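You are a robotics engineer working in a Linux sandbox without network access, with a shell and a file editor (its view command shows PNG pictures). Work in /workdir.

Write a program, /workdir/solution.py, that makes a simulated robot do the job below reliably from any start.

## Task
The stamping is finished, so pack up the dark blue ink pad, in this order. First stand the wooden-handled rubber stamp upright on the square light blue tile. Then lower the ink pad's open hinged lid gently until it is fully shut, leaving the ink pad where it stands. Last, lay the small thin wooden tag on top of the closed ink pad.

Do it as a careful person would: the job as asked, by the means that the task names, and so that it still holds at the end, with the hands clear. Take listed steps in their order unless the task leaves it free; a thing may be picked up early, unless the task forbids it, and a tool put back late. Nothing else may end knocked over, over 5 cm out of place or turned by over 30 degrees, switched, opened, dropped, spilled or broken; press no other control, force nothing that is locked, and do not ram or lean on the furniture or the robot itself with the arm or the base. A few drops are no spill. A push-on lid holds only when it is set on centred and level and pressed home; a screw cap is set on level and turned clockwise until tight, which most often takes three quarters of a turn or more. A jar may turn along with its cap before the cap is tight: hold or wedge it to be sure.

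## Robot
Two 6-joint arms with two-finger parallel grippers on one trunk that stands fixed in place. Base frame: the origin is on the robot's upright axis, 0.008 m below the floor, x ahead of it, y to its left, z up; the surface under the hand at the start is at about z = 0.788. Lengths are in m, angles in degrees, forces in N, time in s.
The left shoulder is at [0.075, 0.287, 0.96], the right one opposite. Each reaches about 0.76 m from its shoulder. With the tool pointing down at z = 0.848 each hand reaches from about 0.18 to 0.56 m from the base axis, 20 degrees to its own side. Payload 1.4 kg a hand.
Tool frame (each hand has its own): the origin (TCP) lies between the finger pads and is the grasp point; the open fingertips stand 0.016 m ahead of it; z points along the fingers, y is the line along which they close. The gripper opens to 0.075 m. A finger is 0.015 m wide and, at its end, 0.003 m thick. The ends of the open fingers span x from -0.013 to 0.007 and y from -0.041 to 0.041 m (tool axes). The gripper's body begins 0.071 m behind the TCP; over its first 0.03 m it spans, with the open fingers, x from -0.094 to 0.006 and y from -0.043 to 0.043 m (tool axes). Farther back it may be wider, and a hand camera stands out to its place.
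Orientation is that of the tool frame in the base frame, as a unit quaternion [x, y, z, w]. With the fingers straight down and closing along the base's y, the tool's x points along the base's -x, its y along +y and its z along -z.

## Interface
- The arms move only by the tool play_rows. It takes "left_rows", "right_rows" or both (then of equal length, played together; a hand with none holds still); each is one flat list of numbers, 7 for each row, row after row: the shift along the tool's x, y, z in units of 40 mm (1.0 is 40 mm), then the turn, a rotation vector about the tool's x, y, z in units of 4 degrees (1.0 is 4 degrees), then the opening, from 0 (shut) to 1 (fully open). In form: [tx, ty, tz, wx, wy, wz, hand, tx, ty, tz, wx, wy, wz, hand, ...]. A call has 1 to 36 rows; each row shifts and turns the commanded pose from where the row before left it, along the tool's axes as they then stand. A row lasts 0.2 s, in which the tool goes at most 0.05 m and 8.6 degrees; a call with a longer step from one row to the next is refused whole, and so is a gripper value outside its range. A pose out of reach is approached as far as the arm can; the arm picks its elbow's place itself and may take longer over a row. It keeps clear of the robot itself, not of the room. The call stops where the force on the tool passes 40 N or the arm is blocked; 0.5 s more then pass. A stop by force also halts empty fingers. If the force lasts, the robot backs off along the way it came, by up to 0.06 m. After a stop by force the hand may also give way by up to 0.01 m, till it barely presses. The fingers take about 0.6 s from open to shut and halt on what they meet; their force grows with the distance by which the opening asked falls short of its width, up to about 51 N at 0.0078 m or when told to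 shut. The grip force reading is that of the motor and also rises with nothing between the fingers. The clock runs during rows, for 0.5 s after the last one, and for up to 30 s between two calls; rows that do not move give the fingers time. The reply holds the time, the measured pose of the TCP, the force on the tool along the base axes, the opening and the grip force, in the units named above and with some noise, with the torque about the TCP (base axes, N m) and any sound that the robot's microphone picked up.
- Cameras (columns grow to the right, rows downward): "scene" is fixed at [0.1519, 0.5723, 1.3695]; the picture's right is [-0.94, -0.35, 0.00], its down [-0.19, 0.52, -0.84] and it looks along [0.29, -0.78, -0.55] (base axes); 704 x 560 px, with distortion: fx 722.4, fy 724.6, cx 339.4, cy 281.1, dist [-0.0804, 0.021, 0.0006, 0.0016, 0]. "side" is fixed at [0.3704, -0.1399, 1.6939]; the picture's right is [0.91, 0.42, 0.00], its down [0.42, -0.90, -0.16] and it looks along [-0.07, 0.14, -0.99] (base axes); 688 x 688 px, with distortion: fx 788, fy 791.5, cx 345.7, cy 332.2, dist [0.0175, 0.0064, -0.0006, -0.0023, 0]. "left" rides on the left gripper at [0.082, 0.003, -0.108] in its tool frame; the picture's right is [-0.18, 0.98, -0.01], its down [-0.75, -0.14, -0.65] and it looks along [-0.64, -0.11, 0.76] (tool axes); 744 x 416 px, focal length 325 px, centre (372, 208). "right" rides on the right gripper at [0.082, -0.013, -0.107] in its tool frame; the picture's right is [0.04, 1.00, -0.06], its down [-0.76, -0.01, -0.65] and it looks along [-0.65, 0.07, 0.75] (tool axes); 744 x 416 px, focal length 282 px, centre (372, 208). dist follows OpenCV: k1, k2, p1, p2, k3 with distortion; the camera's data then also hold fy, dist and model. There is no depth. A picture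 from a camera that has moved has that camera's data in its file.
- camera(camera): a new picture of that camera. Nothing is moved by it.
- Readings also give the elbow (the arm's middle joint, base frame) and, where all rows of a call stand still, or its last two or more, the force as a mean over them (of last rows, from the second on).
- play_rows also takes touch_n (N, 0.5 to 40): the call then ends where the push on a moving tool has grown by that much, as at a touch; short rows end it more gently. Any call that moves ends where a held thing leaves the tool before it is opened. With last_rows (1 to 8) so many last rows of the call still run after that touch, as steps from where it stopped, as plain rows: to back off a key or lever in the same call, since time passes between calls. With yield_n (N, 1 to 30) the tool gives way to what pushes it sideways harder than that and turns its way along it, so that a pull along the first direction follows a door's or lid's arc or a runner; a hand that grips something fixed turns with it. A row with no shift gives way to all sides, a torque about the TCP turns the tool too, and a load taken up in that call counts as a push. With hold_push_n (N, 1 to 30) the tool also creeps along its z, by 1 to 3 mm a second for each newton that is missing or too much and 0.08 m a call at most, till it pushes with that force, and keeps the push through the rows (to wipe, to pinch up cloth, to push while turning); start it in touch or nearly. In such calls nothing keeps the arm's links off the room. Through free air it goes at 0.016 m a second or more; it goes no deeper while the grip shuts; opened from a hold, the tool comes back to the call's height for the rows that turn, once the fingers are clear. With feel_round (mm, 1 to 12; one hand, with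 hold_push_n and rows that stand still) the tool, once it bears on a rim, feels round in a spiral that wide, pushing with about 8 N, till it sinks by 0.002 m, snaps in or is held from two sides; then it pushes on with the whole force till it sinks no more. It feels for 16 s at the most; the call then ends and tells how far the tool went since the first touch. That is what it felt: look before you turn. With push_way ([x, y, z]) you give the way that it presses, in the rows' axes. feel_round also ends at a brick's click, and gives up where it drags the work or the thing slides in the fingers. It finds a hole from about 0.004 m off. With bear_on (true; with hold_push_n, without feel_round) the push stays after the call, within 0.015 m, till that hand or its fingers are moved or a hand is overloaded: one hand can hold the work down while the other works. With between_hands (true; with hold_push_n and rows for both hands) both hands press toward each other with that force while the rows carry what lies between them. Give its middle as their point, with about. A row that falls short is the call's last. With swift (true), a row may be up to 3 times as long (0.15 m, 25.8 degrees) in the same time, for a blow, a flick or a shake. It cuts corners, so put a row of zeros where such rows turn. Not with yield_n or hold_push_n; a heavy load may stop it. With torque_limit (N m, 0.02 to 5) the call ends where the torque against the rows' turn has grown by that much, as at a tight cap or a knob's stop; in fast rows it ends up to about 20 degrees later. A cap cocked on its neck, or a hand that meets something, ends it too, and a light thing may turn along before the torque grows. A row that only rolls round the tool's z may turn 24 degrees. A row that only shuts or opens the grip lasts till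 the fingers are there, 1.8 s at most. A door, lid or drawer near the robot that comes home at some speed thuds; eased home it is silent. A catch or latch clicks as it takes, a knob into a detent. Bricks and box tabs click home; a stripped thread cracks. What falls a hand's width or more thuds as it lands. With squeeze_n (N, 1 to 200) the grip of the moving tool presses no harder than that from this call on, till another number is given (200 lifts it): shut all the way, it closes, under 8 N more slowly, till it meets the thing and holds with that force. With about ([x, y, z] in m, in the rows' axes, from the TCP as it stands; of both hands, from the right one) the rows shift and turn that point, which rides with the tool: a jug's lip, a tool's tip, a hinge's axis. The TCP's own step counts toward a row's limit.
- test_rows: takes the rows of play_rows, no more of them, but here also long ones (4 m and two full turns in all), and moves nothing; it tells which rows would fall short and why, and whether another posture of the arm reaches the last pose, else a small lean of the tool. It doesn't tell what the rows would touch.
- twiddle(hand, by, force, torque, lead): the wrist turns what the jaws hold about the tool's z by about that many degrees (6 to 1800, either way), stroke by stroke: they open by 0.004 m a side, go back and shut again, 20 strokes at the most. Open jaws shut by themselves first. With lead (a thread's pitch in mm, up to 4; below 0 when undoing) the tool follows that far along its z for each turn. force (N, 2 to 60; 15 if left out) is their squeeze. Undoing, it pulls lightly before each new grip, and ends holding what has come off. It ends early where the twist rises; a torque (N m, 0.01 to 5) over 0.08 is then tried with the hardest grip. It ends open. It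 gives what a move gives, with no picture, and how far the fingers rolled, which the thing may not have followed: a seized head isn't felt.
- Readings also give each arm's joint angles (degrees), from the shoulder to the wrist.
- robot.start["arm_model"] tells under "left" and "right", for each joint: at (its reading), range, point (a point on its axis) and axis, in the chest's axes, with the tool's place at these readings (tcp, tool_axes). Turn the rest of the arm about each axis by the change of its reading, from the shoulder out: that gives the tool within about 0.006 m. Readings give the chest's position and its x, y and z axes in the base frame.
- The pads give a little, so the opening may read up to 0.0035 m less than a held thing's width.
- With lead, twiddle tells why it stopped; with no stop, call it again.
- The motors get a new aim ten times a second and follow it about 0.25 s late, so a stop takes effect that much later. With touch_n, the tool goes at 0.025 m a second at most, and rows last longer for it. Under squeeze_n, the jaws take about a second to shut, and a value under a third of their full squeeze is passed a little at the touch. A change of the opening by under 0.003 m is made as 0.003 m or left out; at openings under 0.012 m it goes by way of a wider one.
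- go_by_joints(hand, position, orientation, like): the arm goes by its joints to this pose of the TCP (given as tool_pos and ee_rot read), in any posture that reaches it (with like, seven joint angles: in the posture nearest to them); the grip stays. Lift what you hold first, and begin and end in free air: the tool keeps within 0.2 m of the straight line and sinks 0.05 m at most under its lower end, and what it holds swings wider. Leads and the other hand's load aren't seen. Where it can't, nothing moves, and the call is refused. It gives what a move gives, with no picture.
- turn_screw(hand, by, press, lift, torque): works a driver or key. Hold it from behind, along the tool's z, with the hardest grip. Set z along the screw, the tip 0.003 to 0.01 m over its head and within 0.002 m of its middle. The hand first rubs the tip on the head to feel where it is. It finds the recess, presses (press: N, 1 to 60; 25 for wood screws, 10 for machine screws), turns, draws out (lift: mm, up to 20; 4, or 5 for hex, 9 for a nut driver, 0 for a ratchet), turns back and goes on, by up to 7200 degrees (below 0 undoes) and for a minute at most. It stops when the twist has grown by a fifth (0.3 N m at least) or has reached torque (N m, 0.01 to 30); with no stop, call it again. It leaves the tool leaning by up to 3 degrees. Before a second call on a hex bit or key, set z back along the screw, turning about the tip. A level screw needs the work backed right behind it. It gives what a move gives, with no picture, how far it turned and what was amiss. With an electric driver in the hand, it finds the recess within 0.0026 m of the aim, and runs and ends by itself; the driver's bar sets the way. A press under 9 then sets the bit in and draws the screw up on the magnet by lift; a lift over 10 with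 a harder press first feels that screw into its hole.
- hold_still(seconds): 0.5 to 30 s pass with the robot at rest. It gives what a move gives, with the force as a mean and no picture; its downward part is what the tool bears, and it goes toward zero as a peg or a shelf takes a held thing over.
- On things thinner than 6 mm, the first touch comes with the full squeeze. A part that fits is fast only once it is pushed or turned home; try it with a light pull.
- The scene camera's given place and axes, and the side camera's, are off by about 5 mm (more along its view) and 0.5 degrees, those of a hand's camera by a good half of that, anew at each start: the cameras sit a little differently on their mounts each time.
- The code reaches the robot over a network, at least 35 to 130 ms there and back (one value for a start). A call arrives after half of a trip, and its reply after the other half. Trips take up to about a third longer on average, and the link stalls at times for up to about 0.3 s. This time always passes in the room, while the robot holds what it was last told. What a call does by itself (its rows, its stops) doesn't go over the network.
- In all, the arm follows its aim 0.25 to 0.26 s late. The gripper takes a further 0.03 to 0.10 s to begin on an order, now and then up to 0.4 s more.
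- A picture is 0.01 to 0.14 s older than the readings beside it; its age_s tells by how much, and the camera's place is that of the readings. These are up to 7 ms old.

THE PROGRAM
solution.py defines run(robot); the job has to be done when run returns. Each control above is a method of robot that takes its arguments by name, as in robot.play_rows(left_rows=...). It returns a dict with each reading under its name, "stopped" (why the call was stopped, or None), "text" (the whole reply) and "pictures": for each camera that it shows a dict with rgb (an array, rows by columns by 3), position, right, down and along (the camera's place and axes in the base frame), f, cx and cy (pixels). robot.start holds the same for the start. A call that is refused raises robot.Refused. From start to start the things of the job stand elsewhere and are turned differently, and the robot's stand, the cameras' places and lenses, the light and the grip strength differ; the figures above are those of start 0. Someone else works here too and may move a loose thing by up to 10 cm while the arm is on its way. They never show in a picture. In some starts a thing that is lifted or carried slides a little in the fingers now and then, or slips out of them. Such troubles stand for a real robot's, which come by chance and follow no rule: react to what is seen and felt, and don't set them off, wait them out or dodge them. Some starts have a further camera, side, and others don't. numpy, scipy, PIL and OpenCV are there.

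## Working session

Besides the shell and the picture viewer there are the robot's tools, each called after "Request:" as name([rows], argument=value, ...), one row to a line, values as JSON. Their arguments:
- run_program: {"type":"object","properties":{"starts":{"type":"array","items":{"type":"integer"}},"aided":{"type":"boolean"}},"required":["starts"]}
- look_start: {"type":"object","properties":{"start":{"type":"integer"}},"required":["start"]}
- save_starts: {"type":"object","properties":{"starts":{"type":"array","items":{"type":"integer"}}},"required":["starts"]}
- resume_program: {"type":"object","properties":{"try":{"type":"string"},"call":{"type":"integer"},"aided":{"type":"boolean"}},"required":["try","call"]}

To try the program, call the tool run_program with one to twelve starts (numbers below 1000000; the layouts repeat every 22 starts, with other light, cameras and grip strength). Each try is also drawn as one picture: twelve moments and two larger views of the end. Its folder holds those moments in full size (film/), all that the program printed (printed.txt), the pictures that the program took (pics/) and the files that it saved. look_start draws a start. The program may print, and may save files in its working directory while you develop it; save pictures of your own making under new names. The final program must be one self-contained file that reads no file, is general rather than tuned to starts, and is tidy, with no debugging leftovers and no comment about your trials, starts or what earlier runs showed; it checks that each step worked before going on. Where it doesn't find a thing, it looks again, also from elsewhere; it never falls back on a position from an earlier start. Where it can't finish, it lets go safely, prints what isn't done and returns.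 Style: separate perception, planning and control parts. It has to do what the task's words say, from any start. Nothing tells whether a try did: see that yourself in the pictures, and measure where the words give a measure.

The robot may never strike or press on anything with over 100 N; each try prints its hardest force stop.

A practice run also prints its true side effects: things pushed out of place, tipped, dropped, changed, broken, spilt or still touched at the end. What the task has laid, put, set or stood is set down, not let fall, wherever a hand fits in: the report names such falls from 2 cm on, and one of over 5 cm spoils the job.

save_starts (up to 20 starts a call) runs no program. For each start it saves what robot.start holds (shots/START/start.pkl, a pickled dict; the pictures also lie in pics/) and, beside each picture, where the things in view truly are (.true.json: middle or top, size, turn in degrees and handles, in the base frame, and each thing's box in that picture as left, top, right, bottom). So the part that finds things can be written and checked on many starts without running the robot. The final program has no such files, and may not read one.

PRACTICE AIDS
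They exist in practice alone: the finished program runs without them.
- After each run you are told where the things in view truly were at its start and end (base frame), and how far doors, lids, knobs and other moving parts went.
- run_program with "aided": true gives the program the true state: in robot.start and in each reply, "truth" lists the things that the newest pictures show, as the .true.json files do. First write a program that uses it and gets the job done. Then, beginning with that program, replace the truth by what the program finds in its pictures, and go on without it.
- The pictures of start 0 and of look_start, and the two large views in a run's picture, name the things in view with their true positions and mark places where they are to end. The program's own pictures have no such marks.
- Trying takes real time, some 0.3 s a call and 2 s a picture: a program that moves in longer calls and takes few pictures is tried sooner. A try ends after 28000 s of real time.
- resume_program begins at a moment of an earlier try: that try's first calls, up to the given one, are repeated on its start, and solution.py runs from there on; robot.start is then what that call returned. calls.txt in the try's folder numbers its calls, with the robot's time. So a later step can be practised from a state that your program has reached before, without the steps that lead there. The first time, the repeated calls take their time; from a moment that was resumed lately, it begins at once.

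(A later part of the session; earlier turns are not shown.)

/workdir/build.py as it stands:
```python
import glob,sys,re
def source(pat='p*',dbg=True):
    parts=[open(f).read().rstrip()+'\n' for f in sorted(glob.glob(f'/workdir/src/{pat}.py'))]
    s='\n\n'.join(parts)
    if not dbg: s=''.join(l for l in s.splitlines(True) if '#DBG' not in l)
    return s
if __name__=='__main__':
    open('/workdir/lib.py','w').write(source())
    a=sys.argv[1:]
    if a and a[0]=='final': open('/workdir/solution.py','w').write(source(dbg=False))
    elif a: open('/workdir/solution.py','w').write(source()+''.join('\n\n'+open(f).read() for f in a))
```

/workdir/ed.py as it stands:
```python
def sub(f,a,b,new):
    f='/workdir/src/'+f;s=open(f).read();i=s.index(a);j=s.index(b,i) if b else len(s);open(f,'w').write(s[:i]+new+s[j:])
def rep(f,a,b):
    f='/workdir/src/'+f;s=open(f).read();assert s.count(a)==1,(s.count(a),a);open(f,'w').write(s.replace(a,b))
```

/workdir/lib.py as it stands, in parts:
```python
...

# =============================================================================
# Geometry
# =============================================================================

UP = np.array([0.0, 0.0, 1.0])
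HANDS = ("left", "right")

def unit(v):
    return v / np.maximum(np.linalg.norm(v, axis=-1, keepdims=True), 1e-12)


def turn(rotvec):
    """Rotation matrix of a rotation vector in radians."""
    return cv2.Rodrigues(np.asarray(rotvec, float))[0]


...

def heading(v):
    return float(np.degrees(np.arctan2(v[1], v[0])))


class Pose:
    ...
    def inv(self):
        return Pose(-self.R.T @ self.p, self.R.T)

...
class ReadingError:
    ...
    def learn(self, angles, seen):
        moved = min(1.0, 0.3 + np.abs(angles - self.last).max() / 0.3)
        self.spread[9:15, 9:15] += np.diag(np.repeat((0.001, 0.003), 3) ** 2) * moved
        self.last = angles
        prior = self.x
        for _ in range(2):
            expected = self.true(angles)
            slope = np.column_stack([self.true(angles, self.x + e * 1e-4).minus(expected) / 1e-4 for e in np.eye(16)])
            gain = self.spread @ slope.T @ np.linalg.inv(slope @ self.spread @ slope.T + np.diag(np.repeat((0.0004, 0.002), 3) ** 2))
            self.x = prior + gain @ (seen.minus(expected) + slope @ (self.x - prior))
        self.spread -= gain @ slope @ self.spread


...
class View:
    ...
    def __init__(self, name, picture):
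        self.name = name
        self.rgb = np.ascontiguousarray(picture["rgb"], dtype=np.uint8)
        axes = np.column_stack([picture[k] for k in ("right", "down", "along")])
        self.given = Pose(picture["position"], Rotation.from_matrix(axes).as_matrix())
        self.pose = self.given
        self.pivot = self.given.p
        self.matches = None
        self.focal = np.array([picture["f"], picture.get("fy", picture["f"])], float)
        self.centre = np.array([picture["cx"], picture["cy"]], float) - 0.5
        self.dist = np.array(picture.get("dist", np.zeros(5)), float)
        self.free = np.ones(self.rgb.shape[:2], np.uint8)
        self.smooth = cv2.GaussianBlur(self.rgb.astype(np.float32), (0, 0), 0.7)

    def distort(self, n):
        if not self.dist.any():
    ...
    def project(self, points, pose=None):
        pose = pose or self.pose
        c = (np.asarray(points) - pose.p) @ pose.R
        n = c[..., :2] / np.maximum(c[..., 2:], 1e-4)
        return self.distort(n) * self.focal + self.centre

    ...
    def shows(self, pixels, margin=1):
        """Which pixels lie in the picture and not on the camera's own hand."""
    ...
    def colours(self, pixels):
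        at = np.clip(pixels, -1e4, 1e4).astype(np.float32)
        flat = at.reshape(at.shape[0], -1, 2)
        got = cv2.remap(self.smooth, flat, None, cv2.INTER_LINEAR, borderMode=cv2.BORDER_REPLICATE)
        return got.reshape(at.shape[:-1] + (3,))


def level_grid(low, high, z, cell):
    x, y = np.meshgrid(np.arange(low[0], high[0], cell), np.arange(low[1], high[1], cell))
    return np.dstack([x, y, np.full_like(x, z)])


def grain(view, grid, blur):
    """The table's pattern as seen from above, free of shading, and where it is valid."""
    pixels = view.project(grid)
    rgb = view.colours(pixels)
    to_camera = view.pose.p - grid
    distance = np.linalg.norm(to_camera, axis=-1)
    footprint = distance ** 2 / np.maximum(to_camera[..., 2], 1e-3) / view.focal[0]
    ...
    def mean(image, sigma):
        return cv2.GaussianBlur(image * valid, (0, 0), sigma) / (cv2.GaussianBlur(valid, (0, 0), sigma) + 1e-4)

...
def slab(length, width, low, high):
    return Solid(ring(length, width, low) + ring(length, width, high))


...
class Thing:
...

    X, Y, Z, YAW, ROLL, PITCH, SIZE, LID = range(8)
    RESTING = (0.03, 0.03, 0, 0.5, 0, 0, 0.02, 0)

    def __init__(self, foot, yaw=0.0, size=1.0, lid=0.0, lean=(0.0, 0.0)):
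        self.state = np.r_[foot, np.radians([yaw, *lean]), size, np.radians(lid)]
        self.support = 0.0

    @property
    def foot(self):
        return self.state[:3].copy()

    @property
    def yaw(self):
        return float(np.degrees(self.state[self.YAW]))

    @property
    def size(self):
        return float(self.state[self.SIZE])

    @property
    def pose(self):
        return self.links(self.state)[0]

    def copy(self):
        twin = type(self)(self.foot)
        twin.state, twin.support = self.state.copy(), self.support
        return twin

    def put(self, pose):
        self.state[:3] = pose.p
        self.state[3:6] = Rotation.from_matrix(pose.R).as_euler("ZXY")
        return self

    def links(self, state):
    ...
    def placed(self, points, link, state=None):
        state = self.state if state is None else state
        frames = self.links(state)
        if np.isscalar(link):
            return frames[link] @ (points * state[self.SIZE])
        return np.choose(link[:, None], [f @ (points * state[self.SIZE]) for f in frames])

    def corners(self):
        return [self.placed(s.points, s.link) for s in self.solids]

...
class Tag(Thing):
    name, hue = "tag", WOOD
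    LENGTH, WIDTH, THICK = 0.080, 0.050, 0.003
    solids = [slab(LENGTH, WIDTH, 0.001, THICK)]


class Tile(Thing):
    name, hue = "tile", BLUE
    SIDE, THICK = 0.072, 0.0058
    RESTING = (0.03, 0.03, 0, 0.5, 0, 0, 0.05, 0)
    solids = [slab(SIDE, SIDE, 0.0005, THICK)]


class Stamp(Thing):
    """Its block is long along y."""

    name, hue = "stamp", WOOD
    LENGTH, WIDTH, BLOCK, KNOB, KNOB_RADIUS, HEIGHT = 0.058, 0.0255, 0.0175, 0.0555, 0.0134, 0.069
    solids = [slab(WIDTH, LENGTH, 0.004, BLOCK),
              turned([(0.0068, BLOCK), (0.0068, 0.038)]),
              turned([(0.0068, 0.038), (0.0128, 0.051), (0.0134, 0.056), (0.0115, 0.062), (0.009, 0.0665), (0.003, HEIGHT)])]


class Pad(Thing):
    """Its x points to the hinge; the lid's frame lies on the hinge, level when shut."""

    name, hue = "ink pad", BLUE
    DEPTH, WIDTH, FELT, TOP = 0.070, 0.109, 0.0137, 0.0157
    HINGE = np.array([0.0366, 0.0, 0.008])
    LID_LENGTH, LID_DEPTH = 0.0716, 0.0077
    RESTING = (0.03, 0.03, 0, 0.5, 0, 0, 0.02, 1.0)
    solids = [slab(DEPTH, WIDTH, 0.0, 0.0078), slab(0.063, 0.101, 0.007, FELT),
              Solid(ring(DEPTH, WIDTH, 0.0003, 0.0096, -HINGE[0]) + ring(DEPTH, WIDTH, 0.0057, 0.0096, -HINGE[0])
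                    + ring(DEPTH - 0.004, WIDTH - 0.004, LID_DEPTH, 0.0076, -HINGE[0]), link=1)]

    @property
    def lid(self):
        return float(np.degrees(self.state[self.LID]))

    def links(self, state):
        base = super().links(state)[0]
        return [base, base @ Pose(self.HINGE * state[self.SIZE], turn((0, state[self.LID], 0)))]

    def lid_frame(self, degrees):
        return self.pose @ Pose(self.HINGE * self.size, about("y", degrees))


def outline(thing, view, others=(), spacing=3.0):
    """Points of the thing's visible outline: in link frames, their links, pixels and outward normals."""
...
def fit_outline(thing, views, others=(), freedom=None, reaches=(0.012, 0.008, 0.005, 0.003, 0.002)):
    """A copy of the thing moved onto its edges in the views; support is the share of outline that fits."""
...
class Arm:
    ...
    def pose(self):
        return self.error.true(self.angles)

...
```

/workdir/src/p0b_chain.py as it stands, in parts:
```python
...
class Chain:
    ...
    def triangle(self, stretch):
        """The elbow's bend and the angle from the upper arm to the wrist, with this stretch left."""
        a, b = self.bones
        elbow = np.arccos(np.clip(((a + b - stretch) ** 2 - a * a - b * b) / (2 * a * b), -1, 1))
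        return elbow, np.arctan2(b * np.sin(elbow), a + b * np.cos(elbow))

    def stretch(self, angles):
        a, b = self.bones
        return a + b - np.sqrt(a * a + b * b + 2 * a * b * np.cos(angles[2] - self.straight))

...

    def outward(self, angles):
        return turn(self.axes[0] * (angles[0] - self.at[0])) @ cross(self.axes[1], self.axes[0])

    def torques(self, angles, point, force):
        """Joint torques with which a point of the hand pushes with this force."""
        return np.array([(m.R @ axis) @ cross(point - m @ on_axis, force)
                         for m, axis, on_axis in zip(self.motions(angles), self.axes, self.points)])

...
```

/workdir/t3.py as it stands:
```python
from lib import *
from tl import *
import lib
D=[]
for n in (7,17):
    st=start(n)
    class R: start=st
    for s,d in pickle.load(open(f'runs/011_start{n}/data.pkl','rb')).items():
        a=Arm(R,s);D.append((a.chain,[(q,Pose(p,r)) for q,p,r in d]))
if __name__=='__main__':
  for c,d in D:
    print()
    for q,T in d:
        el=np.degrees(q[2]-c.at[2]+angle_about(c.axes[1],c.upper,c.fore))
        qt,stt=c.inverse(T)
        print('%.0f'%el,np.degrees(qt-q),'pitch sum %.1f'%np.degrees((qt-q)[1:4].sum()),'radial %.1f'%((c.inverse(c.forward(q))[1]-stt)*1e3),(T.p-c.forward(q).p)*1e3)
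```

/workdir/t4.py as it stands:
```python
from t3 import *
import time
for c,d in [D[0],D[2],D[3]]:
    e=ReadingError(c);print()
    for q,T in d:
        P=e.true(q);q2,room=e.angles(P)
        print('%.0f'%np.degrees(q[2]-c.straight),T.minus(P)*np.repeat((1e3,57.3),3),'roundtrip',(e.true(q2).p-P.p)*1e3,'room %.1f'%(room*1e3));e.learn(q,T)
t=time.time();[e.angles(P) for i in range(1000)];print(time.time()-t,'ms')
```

```bash
cd /workdir && python3 - <<'EOF'
from ed import *
sub('p0b_chain.py','    def outward','    def torques','''    def outward(self, angles):
        """The direction from the shoulder to the wrist."""
        yaw, shoulder = (angles - self.at)[:2]
        return turn(self.axes[0] * yaw) @ turn(self.axes[1] * (shoulder + self.triangle(self.stretch(angles))[1])) @ unit(self.upper)

''')
EOF
python3 build.py; python3 t4.py
```

```text
72 [-1.3  9.6 -0.   1.4  1.7 -0.8] roundtrip [-0. -0. -0.] room 2.9
80 [-1.4  0.4  1.3 -0.1  0.6 -0.3] roundtrip [-0. -0.  0.] room 64.8
66 [ 1.2  3.2 -1.1  0.5  0.5  0.1] roundtrip [-0. -0.  0.] room 81.0
53 [-0.7 -2.3  0.6  0.1 -0.  -0.3] roundtrip [-0. -0.  0.] room 51.8
43 [ 0.  -0.3 -1.6 -0.   0.1 -0. ] roundtrip [-0. -0.  0.] room 32.5
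35 [ 0.1  0.3  0.8  0.  -0.  -0. ] roundtrip [-0. -0.  0.] room 21.0
26 [-1.3 -0.6 -1.  -0.   0.1 -0.1] roundtrip [-0. -0.  0.] room 10.6
18 [-1.9 -1.6 -1.3  0.   0.2 -0.2] roundtrip [ 0. -0.  0.] room 3.1
10 [-2.6 -5.6 -2.   0.1  0.4 -0.5] roundtrip [ 0.1 -0.1  0. ] room 0.3
7 [-1.7 -3.2 -0.7 -0.   0.2 -0.3] roundtrip [ 0.2 -0.1  0. ] room 0.0
22 [ 3.8  7.9 -0.3  0.7 -0.4  0.8] roundtrip [ 0.  -0.1 -0. ] room 2.9
40 [ 1.6  2.4  4.8 -0.2 -0.8  0.3] roundtrip [-0. -0.  0.] room 19.3

73 [ 0.  -3.9 -0.7 -0.6 -2.7 -0.3] roundtrip [ 0.  0. -0.] room 4.1
80 [-3.1 -3.   1.4  0.   0.3 -0.3] roundtrip [0. 0. 0.] room 65.4
65 [ 0.5  2.6 -1.2  0.3  0.4  0.3] roundtrip [ 0.  0. -0.] room 84.4
52 [-0.4 -1.1 -0.5  0.1  0.1 -0.1] roundtrip [ 0.  0. -0.] room 56.1
42 [-0.6 -1.2 -0.   0.   0.  -0.1] roundtrip [ 0.  0. -0.] room 38.0
33 [-0.4 -0.2 -0.9  0.   0.1 -0.1] roundtrip [ 0.  0. -0.] room 24.3
24 [-0.2  0.2 -0.7  0.   0.1 -0.1] roundtrip [ 0.  0. -0.] room 14.5
16 [-0.1  0.  -0.6  0.   0.  -0. ] roundtrip [ 0.  0. -0.] room 7.8
8 [ 5.8  7.7 -2.6  0.   0.2  0.7] roundtrip [ 0.  0. -0.] room 4.1
5 [ 1.8  1.1 -0.3 -0.   0.1  0.2] roundtrip [ 0.  0. -0.] room 3.5
21 [-6.3 -5.2  1.9  0.3 -0.1 -0.2] roundtrip [ 0.  0. -0.] room 12.0
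41 [ 0.1 -0.  -2.8  0.4  0.2 -0.1] roundtrip [0. 0. 0.] room 36.0

67 [ 0.9 -0.2  0.3 -0.6  0.8  2.7] roundtrip [-0. -0. -0.] room 2.9
79 [-2.9  0.4 -0.1 -0.2  0.3  0.3] roundtrip [ 0. -0.  0.] room 64.8
65 [ 1.  -1.8  0.6 -0.3  0.2 -0.3] roundtrip [ 0. -0.  0.] room 79.0
52 [-1.   1.8 -0.7 -0.   0.2  0.2] roundtrip [ 0. -0.  0.] room 49.4
43 [-0.6  1.  -0.1 -0.1  0.   0.2] roundtrip [ 0. -0.  0.] room 32.4
33 [-0.2  0.5 -0.2  0.   0.1  0.1] roundtrip [ 0. -0.  0.] room 18.3
24 [ 0.1 -0.8 -1.4 -0.   0.1 -0.1] roundtrip [0. 0. 0.] room 8.7
16 [ 0.4  1.   2.   0.1 -0.2  0.1] roundtrip [0.1 0.  0. ] room 2.3
7 [-0.9 -0.3 -3.5 -0.2  0.4  0. ] roundtrip [0.1 0.  0. ] room 0.3
3 [ 0.3 -0.1  2.5  0.1 -0.3  0. ] roundtrip [0.1 0.  0. ] room -0.3
21 [ 1.4 -2.3 -1.9 -0.4 -0.  -0.4] roundtrip [ 0.1  0.  -0. ] room 4.2
40 [-0.5 -0.8 -1.7 -0.1  0.1 -0. ] roundtrip [ 0. -0.  0.] room 24.9
0.14525699615478516 ms
```

```bash
cd /workdir && python3 - <<'EOF'
from ed import *
rep('p0b_chain.py','''        self.spread[9:15, 9:15] += np.diag(np.repeat((0.001, 0.003), 3) ** 2) * moved
''','''        wander = 0.003 if min(self.chain.stretch(angles), self.chain.stretch(self.last)) < 0.02 else 0.0012
        self.spread[9:15, 9:15] += np.diag(np.repeat((wander, 0.003), 3) ** 2) * moved
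''')
rep('p1_view.py','''        self.smooth = cv2.GaussianBlur(self.rgb.astype(np.float32), (0, 0), 0.7)
''','''        self.smooth = cv2.GaussianBlur(self.rgb.astype(np.float32), (0, 0), 0.7)
        self.white = np.zeros(3, np.float32)
''')
rep('p1_view.py','''        return got.reshape(at.shape[:-1] + (3,))
''','''        return got.reshape(at.shape[:-1] + (3,))

    def balance(self, z):
        """Take the brighter half of what lies on the table's level as white."""
        pixels = self.project(level_grid(*WORK_AREA, z, 0.008)).reshape(-1, 2)
        pixels = pixels[self.shows(pixels)]
        rgb = self.colours(pixels) if len(pixels) > 50 else self.smooth[::8, ::8].reshape(-1, 3)
        self.white = np.log(np.median(rgb[rgb.sum(1) >= np.median(rgb.sum(1))], 0) + 12)

    def tints(self, pixels):
        """How much bluer, greener and lighter than the table these pixels are."""
        red, green, blue = np.moveaxis(np.log(self.colours(pixels) + 12) - self.white, -1, 0)
        return blue - red, green - (red + blue) / 2, (red + green + blue) / 3
''')
rep('p1_view.py','''# =============================================================================


class View''','''# =============================================================================

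WORK_AREA = np.array([(0.18, -0.48), (0.95, 0.48)])


class View''')
rep('p0_geom.py','''def heading(v):''','''def ramp(x, zero, one):
    return np.clip((x - zero) / (one - zero), 0, 1)


def heading(v):''')
rep('p2_shapes.py','''    def corners(self):''','''    @property
    def middle(self):
        corners = np.vstack(self.corners())
        return (corners.min(0) + corners.max(0)) / 2

    @property
    def lean(self):
        return float(np.degrees(np.arccos(np.clip(self.pose.R[2, 2], -1, 1))))

    def covers(self, point, length, width):
        """Whether the point lies over a rectangle of this size round the thing's foot."""
        return bool((np.abs(self.pose.inv() @ point)[:2] < np.array([length, width]) * self.size / 2).all())

    @staticmethod
    def likeness(blue, green, light):
        """0 to 1: how much a colour is like the thing's; wood unless a kind says otherwise."""
        return ramp(1.5 * green - blue, 0.12, 0.32) * ramp(green, -0.14, -0.06) * ramp(green, 0.36, 0.26)

    def corners(self):''')
rep('p2_shapes.py','''    solids = [slab(LENGTH, WIDTH, 0.001, THICK)]
''','''    solids = [slab(LENGTH, WIDTH, 0.001, THICK)]
    LEVELS, SPREAD = ((THICK,), (0.018,)), 0.016

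    @classmethod
    def postures(cls):
        return [cls((0, 0, 0), yaw) for yaw in range(0, 180, 15)]
''')
rep('p2_shapes.py','''    solids = [slab(SIDE, SIDE, 0.0005, THICK)]
''','''    solids = [slab(SIDE, SIDE, 0.0005, THICK)]
    LEVELS, SPREAD = ((THICK,),), 0.02

    @classmethod
    def postures(cls):
        return [cls((0, 0, 0), yaw) for yaw in range(0, 90, 15)]

    @staticmethod
    def likeness(blue, green, light):
        return ramp(blue, 0.06, 0.26) * ramp(green, -0.11, -0.06) * ramp(light, -0.8, -0.5)
''')
rep('p2_shapes.py','''(0.009, 0.0665), (0.003, HEIGHT)])]
''','''(0.009, 0.0665), (0.003, HEIGHT)])]
    LEVELS, SPREAD = ((0.018, 0.03, 0.045, 0.06, 0.066), (0.012, 0.022)), 0.008

    @classmethod
    def postures(cls):
        """Upright, or lying on its block's long side."""
        return ([cls((0, 0, 0), yaw) for yaw in range(0, 180, 20)]
                + [cls((0, 0, cls.WIDTH / 2), yaw, lean=(0, 90)) for yaw in range(0, 360, 20)])
''')
rep('p2_shapes.py','''-HINGE[0]), link=1)]

''','''-HINGE[0]), link=1)]
    LEVELS, SPREAD = ((0.008,),), 0.03

    @classmethod
    def postures(cls):
        return [cls((0, 0, 0), yaw, lid=lid) for lid in (2, 90, 180) for yaw in range(-75, 76, 15)]

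    @staticmethod
    def likeness(blue, green, light):
        return ramp(blue, 0.15, 0.35) * ramp(green, -0.02, -0.08)

''')
EOF
cat > src/p2b_find.py <<'EOF'
def likely_spots(kind, views, z, count):
    """The places on the table over which the views agree best on the kind's colour."""
    cell, spots = 0.004, []
    for levels in kind.LEVELS:
        total, seen = 0.0, 0.5
        for level in levels:
            grid = level_grid(*WORK_AREA, z + level, cell)
            for view in views:
                pixels = view.project(grid)
                shown = view.shows(pixels)
                total, seen = total + kind.likeness(*view.tints(pixels)) * shown, seen + shown
        near, far = [cv2.GaussianBlur((total / seen).astype(np.float32), (0, 0), k * kind.SPREAD / cell) for k in (1, 2.5)]
        score = near - 0.7 * far
        peaks = (score == cv2.dilate(score, np.ones((9, 9), np.uint8))) & (score > 0.06)
        spots += zip(score[peaks], grid[peaks][:, :2])
    kept = []
    for _, spot in sorted(spots, key=lambda s: -s[0]):
        if all(np.linalg.norm(spot - other) > 0.015 for other in kept):
            kept.append(spot)
    return kept[:count]


def contrast(thing, views, others, shifts, depth):
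    """For each shift of the thing: by how much its colour is stronger just inside its outline than outside."""
    total, weight = np.zeros(len(shifts)), 0.3
    for view in views:
        local, link, _, normals = outline(thing, view, others, spacing=8.0)
        if len(local) < 6:
            continue
        pixels = view.project(thing.placed(local, link) + shifts[:, None])
        step = normals * depth * view.focal[0] / np.linalg.norm(thing.foot - view.pose.p)
        inside, outside = [np.mean([thing.likeness(*view.tints(pixels + step * k * side)) for k in (0.4, 1)], (0, 2)) for side in (-1, 1)]
        share = min(1.0, len(local) / 20)
        total, weight = total + share * (inside - outside), weight + share
    return total / weight


def confirmed(thing, views, others, freedom=None, **options):
    """The thing fitted to the views, or None where they do not show it there."""
    thing = fit_outline(thing, views, others, freedom, **options)
    thing.colour = contrast(thing, views, others, np.zeros((1, 3)), 0.004)[0] if thing.support > 0.45 else 0.0
    return thing if thing.colour > 0.2 and abs(thing.size - 1) < 0.13 else None


def search(kind, views, others, ground):
    """Look for a thing of this kind all over the table; ground gives the height that bears a thing at a place."""
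    shifts = level_grid((-0.021, -0.021), (0.022, 0.022), 0.0, 0.006).reshape(-1, 3)
    best = None
    for spot in likely_spots(kind, views, ground(np.zeros(3)), 7):
        guesses = []
        for guess in kind.postures():
            guess.state[:3] += np.r_[spot - guess.middle[:2], ground(np.r_[spot, 0])]
            scores = contrast(guess, views, others, shifts, 0.008)
            guess.state[:3] += shifts[np.argmax(scores)]
            guesses.append((scores.max(), guess))
        guesses.sort(key=lambda g: -g[0])
        for score, guess in guesses[:3]:
            found = confirmed(guess, views, others) if score > 0.12 else None
            if found and (best is None or found.support + found.colour > best.support + best.colour):
                best = found
        if best and best.support > 0.75:
            break
    return best
EOF
python3 - <<'EOF'
from ed import *
rep('p2_shapes.py','''        self.support = 0.0

    @property
    def foot''','''        self.support = self.colour = 0.0

    @property
    def foot''')
EOF
python3 build.py; cat > t6.py <<'EOF'
from lib import *
import pickle,time,sys
F=pickle.load(open('fits.pkl','rb'))
for s,(vs,f,z) in F.items():
    for v in vs:
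        v.smooth=cv2.GaussianBlur(v.rgb.astype(np.float32),(0,0),.7);v.balance(z)
    vs=[v for v in vs if v.name in sys.argv[1:]]
    t0=time.time();got=[];out=[]
    for t in f:
        def ground(p):
            return z+(Pad.FELT if type(t) is Stamp and got and got[0].covers(p,.09,.11) else 0)
        g=search(type(t),vs,got,ground)
        if g: got.append(g);e=np.linalg.norm(g.foot-t.foot)*1e3;out.append('%s %.0f%s s%.2f c%.2f'%(t.name,e,'!!!' if e>4 or abs(g.state[7]-t.state[7])>.1 else '',g.support,g.colour))
        else: out.append(t.name+' NONE!!!')
    print(s,' | '.join(out),'%.1fs'%(time.time()-t0),flush=True)
EOF
python3 t6.py scene left right > o1.txt & python3 t6.py scene > o2.txt; wait; cat o1.txt; grep '!!!' o2.txt
```

```text
0 ink pad 0 s0.69 c0.49 | stamp 1 s0.97 c0.64 | tile 0 s0.91 c0.71 | tag 0 s0.97 c0.76 1.7s
1 ink pad 0 s0.76 c0.62 | stamp 612!!! s0.47 c0.24 | tile 0 s0.79 c0.69 | tag 0 s0.95 c0.84 2.0s
2 ink pad 1 s0.66 c0.52 | stamp 1 s0.75 c0.41 | tile 0 s0.89 c0.59 | tag 0 s0.99 c0.61 2.1s
3 ink pad 0 s0.64 c0.43 | stamp NONE!!! | tile 0 s0.92 c0.71 | tag 0 s0.93 c0.69 2.5s
4 ink pad 1!!! s0.77 c0.44 | stamp 1 s0.99 c0.66 | tile 1 s0.89 c0.70 | tag 0 s0.86 c0.75 1.3s
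5 ink pad 0 s0.73 c0.46 | stamp 1 s0.96 c0.63 | tile 0 s0.67 c0.44 | tag 0 s1.00 c0.79 1.8s
6 ink pad 0 s0.80 c0.49 | stamp 1 s0.92 c0.43 | tile 1 s0.55 c0.21 | tag NONE!!! 2.7s
7 ink pad 1!!! s0.85 c0.48 | stamp 1 s0.94 c0.55 | tile 1 s0.87 c0.58 | tag 0 s0.64 c0.42 1.4s
8 ink pad 0 s0.87 c0.64 | stamp 1 s1.00 c0.51 | tile 0 s0.74 c0.24 | tag 0 s0.68 c0.50 2.0s
9 ink pad 0 s0.75 c0.60 | stamp 1 s0.99 c0.69 | tile 0 s0.84 c0.80 | tag 0 s1.00 c0.74 1.5s
10 ink pad 0 s0.76 c0.56 | stamp 1 s0.73 c0.43 | tile 0 s0.79 c0.67 | tag 0 s0.98 c0.73 2.2s
11 ink pad 1 s0.84 c0.71 | stamp 1 s0.70 c0.45 | tile 0 s0.93 c0.83 | tag 0 s1.00 c0.71 2.2s
13 ink pad 0 s0.78 c0.56 | stamp 0 s0.65 c0.42 | tile 1 s0.85 c0.63 | tag 0 s0.94 c0.65 2.1s
14 ink pad 70!!! s0.55 c0.32 | stamp 1 s0.57 c0.43 | tile 0 s0.87 c0.79 | tag 0 s0.93 c0.79 2.3s
15 ink pad 0 s0.70 c0.52 | stamp 1 s0.75 c0.48 | tile 0 s0.88 c0.69 | tag 0 s1.00 c0.70 2.5s
16 ink pad 0 s0.63 c0.52 | stamp 433!!! s0.78 c0.36 | tile 0 s0.83 c0.76 | tag 0 s1.00 c0.76 2.3s
17 ink pad 1 s0.83 c0.67 | stamp 1 s0.99 c0.57 | tile 1 s0.60 c0.48 | tag 0 s0.74 c0.55 1.4s
18 ink pad 1!!! s0.75 c0.31 | stamp 1 s0.98 c0.64 | tile 1 s0.77 c0.56 | tag 0 s0.78 c0.61 1.3s
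19 ink pad 0 s0.75 c0.60 | stamp NONE!!! | tile 2 s0.52 c0.41 | tag 1 s0.70 c0.26 2.8s
20 ink pad 1 s0.86 c0.72 | stamp 1 s0.98 c0.64 | tile 0 s0.80 c0.69 | tag 0 s0.96 c0.85 2.3s
21 ink pad 0 s0.72 c0.61 | stamp NONE!!! | tile 1 s0.71 c0.45 | tag 0 s0.88 c0.57 2.5s
22 ink pad 0!!! s0.77 c0.36 | stamp NONE!!! | tile 0 s0.93 c0.75 | tag 0 s1.00 c0.81 2.2s
23 ink pad 0 s0.61 c0.38 | stamp NONE!!! | tile 0 s0.82 c0.72 | tag 0 s0.99 c0.79 2.4s
24 ink pad 0 s0.63 c0.49 | stamp 1 s0.82 c0.38 | tile 0 s0.96 c0.73 | tag 0 s1.00 c0.74 2.2s
25 ink pad 0 s0.74 c0.59 | stamp NONE!!! | tile 0 s0.99 c0.72 | tag 0 s0.94 c0.57 2.7s
26 ink pad 71!!! s0.56 c0.36 | stamp 1 s0.69 c0.48 | tile 0 s0.90 c0.80 | tag 0 s0.97 c0.72 2.6s
27 ink pad 0 s0.74 c0.67 | stamp 1 s0.83 c0.48 | tile 0 s0.79 c0.69 | tag 0 s1.00 c0.78 2.0s
28 ink pad 0 s0.79 c0.64 | stamp 2 s0.99 c0.49 | tile 2 s0.62 c0.35 | tag 0 s0.99 c0.68 2.1s
29 ink pad 0!!! s0.84 c0.46 | stamp 1 s0.99 c0.52 | tile 0 s0.71 c0.48 | tag 0 s0.83 c0.33 0.9s
30 ink pad 0 s0.81 c0.62 | stamp 1 s1.00 c0.64 | tile 0 s0.86 c0.55 | tag 0 s0.66 c0.36 1.8s
31 ink pad 3!!! s0.59 c0.49 | stamp NONE!!! | tile 0 s0.79 c0.74 | tag 0 s1.00 c0.68 2.2s
32 ink pad 72!!! s0.64 c0.37 | stamp 0 s0.63 c0.43 | tile 0 s0.91 c0.79 | tag 0 s1.00 c0.72 2.3s
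33 ink pad 2!!! s0.53 c0.40 | stamp 0 s0.75 c0.48 | tile 0 s0.93 c0.59 | tag 0 s1.00 c0.68 2.5s
35 ink pad 0 s0.71 c0.54 | stamp 1 s0.59 c0.48 | tile 0 s0.86 c0.79 | tag 0 s0.97 c0.87 2.7s
36 ink pad 2!!! s0.48 c0.34 | stamp 1 s0.62 c0.38 | tile 0 s0.75 c0.70 | tag 0 s0.96 c0.73 2.7s
37 ink pad 0 s0.53 c0.48 | stamp 573!!! s0.50 c0.32 | tile 0 s0.88 c0.75 | tag 0 s0.98 c0.72 2.8s
38 ink pad 0!!! s0.79 c0.45 | stamp 1 s0.52 c0.31 | tile 0 s0.89 c0.84 | tag 0 s1.00 c0.71 2.2s
39 ink pad 1!!! s0.76 c0.44 | stamp 1 s0.99 c0.59 | tile 1 s0.69 c0.51 | tag 1 s0.91 c0.69 1.5s
1 ink pad 0 s1.00 c0.75 | stamp 172!!! s0.53 c0.37 | tile 2 s0.84 c0.61 | tag 1 s1.00 c0.65 0.9s
2 ink pad 1 s0.92 c0.68 | stamp NONE!!! | tile 4 s0.77 c0.56 | tag 1 s0.97 c0.58 0.9s
3 ink pad 0 s0.98 c0.48 | stamp 282!!! s0.54 c0.26 | tile 2 s0.84 c0.63 | tag 1 s0.90 c0.54 0.9s
4 ink pad 77!!! s0.76 c0.46 | stamp 15!!! s1.00 c0.72 | tile 1 s0.94 c0.72 | tag 0 s1.00 c0.71 0.3s
5 ink pad 1!!! s0.76 c0.52 | stamp NONE!!! | tile NONE!!! | tag 1 s0.98 c0.65 1.0s
6 ink pad 0 s0.94 c0.41 | stamp 131!!! s0.53 c0.28 | tile 4 s0.92 c0.32 | tag 1 s0.88 c0.50 0.9s
7 ink pad 73!!! s0.88 c0.65 | stamp 19!!! s0.98 c0.76 | tile 1 s0.99 c0.66 | tag 1 s0.96 c0.60 0.4s
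8 ink pad 0 s1.00 c0.67 | stamp 232!!! s0.49 c0.27 | tile 1 s1.00 c0.22 | tag 1 s1.00 c0.59 0.9s
9 ink pad 0 s0.87 c0.74 | stamp NONE!!! | tile 2 s0.99 c0.67 | tag 0 s1.00 c0.69 0.9s
13 ink pad 72!!! s0.90 c0.51 | stamp 18!!! s0.84 c0.62 | tile 1 s0.97 c0.54 | tag 1 s0.92 c0.54 0.4s
14 ink pad 70!!! s0.91 c0.50 | stamp 1 s0.93 c0.77 | tile 0 s0.88 c0.62 | tag 0 s1.00 c0.74 0.4s
17 ink pad 71!!! s0.93 c0.56 | stamp 16!!! s1.00 c0.72 | tile 2 s0.97 c0.56 | tag 1 s1.00 c0.68 2.3s
18 ink pad 72!!! s0.86 c0.38 | stamp 16!!! s1.00 c0.65 | tile 2 s0.88 c0.41 | tag 0 s0.96 c0.68 0.4s
19 ink pad 0 s0.92 c0.67 | stamp 231!!! s0.88 c0.29 | tile 3 s0.90 c0.59 | tag 1 s1.00 c0.47 0.9s
20 ink pad 1 s0.92 c0.71 | stamp NONE!!! | tile 3 s0.82 c0.60 | tag 1 s0.92 c0.77 0.9s
21 ink pad 19!!! s0.52 c0.36 | stamp 1 s0.96 c0.60 | tile NONE!!! | tag 0 s1.00 c0.52 0.5s
22 ink pad 0 s0.99 c0.43 | stamp 162!!! s0.46 c0.27 | tile 2 s0.97 c0.64 | tag 0 s1.00 c0.66 0.9s
23 ink pad 0 s0.93 c0.40 | stamp NONE!!! | tile 3 s0.96 c0.68 | tag 0 s0.96 c0.66 0.9s
24 ink pad 1 s0.94 c0.60 | stamp 179!!! s0.47 c0.23 | tile 2 s0.95 c0.67 | tag 1 s1.00 c0.35 0.8s
25 ink pad 0 s0.97 c0.65 | stamp 140!!! s0.46 c0.31 | tile 0 s0.98 c0.64 | tag 1 s1.00 c0.42 0.9s
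26 ink pad 71!!! s0.79 c0.57 | stamp 19!!! s0.89 c0.72 | tile 0 s0.96 c0.60 | tag 1 s0.91 c0.53 0.4s
27 ink pad 0 s0.99 c0.74 | stamp 211!!! s0.46 c0.21 | tile 2 s0.94 c0.68 | tag 0 s1.00 c0.54 0.9s
29 ink pad 74!!! s0.83 c0.66 | stamp 15!!! s1.00 c0.70 | tile 0 s1.00 c0.68 | tag 1 s0.97 c0.37 0.4s
31 ink pad 0 s1.00 c0.74 | stamp 273!!! s0.53 c0.26 | tile 3 s0.86 c0.55 | tag 1 s1.00 c0.58 0.9s
32 ink pad 72!!! s0.93 c0.55 | stamp 16!!! s0.84 c0.67 | tile 2 s1.00 c0.74 | tag 1 s1.00 c0.55 0.4s
33 ink pad 71!!! s0.92 c0.52 | stamp 17!!! s0.88 c0.71 | tile 2 s1.00 c0.34 | tag 1 s1.00 c0.58 0.3s
35 ink pad 71!!! s0.84 c0.56 | stamp 19!!! s0.97 c0.74 | tile 1 s0.95 c0.73 | tag 0 s0.98 c0.74 0.3s
36 ink pad 72!!! s0.80 c0.40 | stamp 17!!! s0.88 c0.53 | tile 3 s0.94 c0.67 | tag 0 s0.97 c0.65 0.3s
37 ink pad 0 s1.00 c0.73 | stamp NONE!!! | tile 1 s1.00 c0.59 | tag 1 s0.97 c0.60 0.9s
39 ink pad 73!!! s0.80 c0.38 | stamp 20!!! s0.98 c0.62 | tile 2 s0.97 c0.56 | tag 1 s1.00 c0.65 0.4s
```

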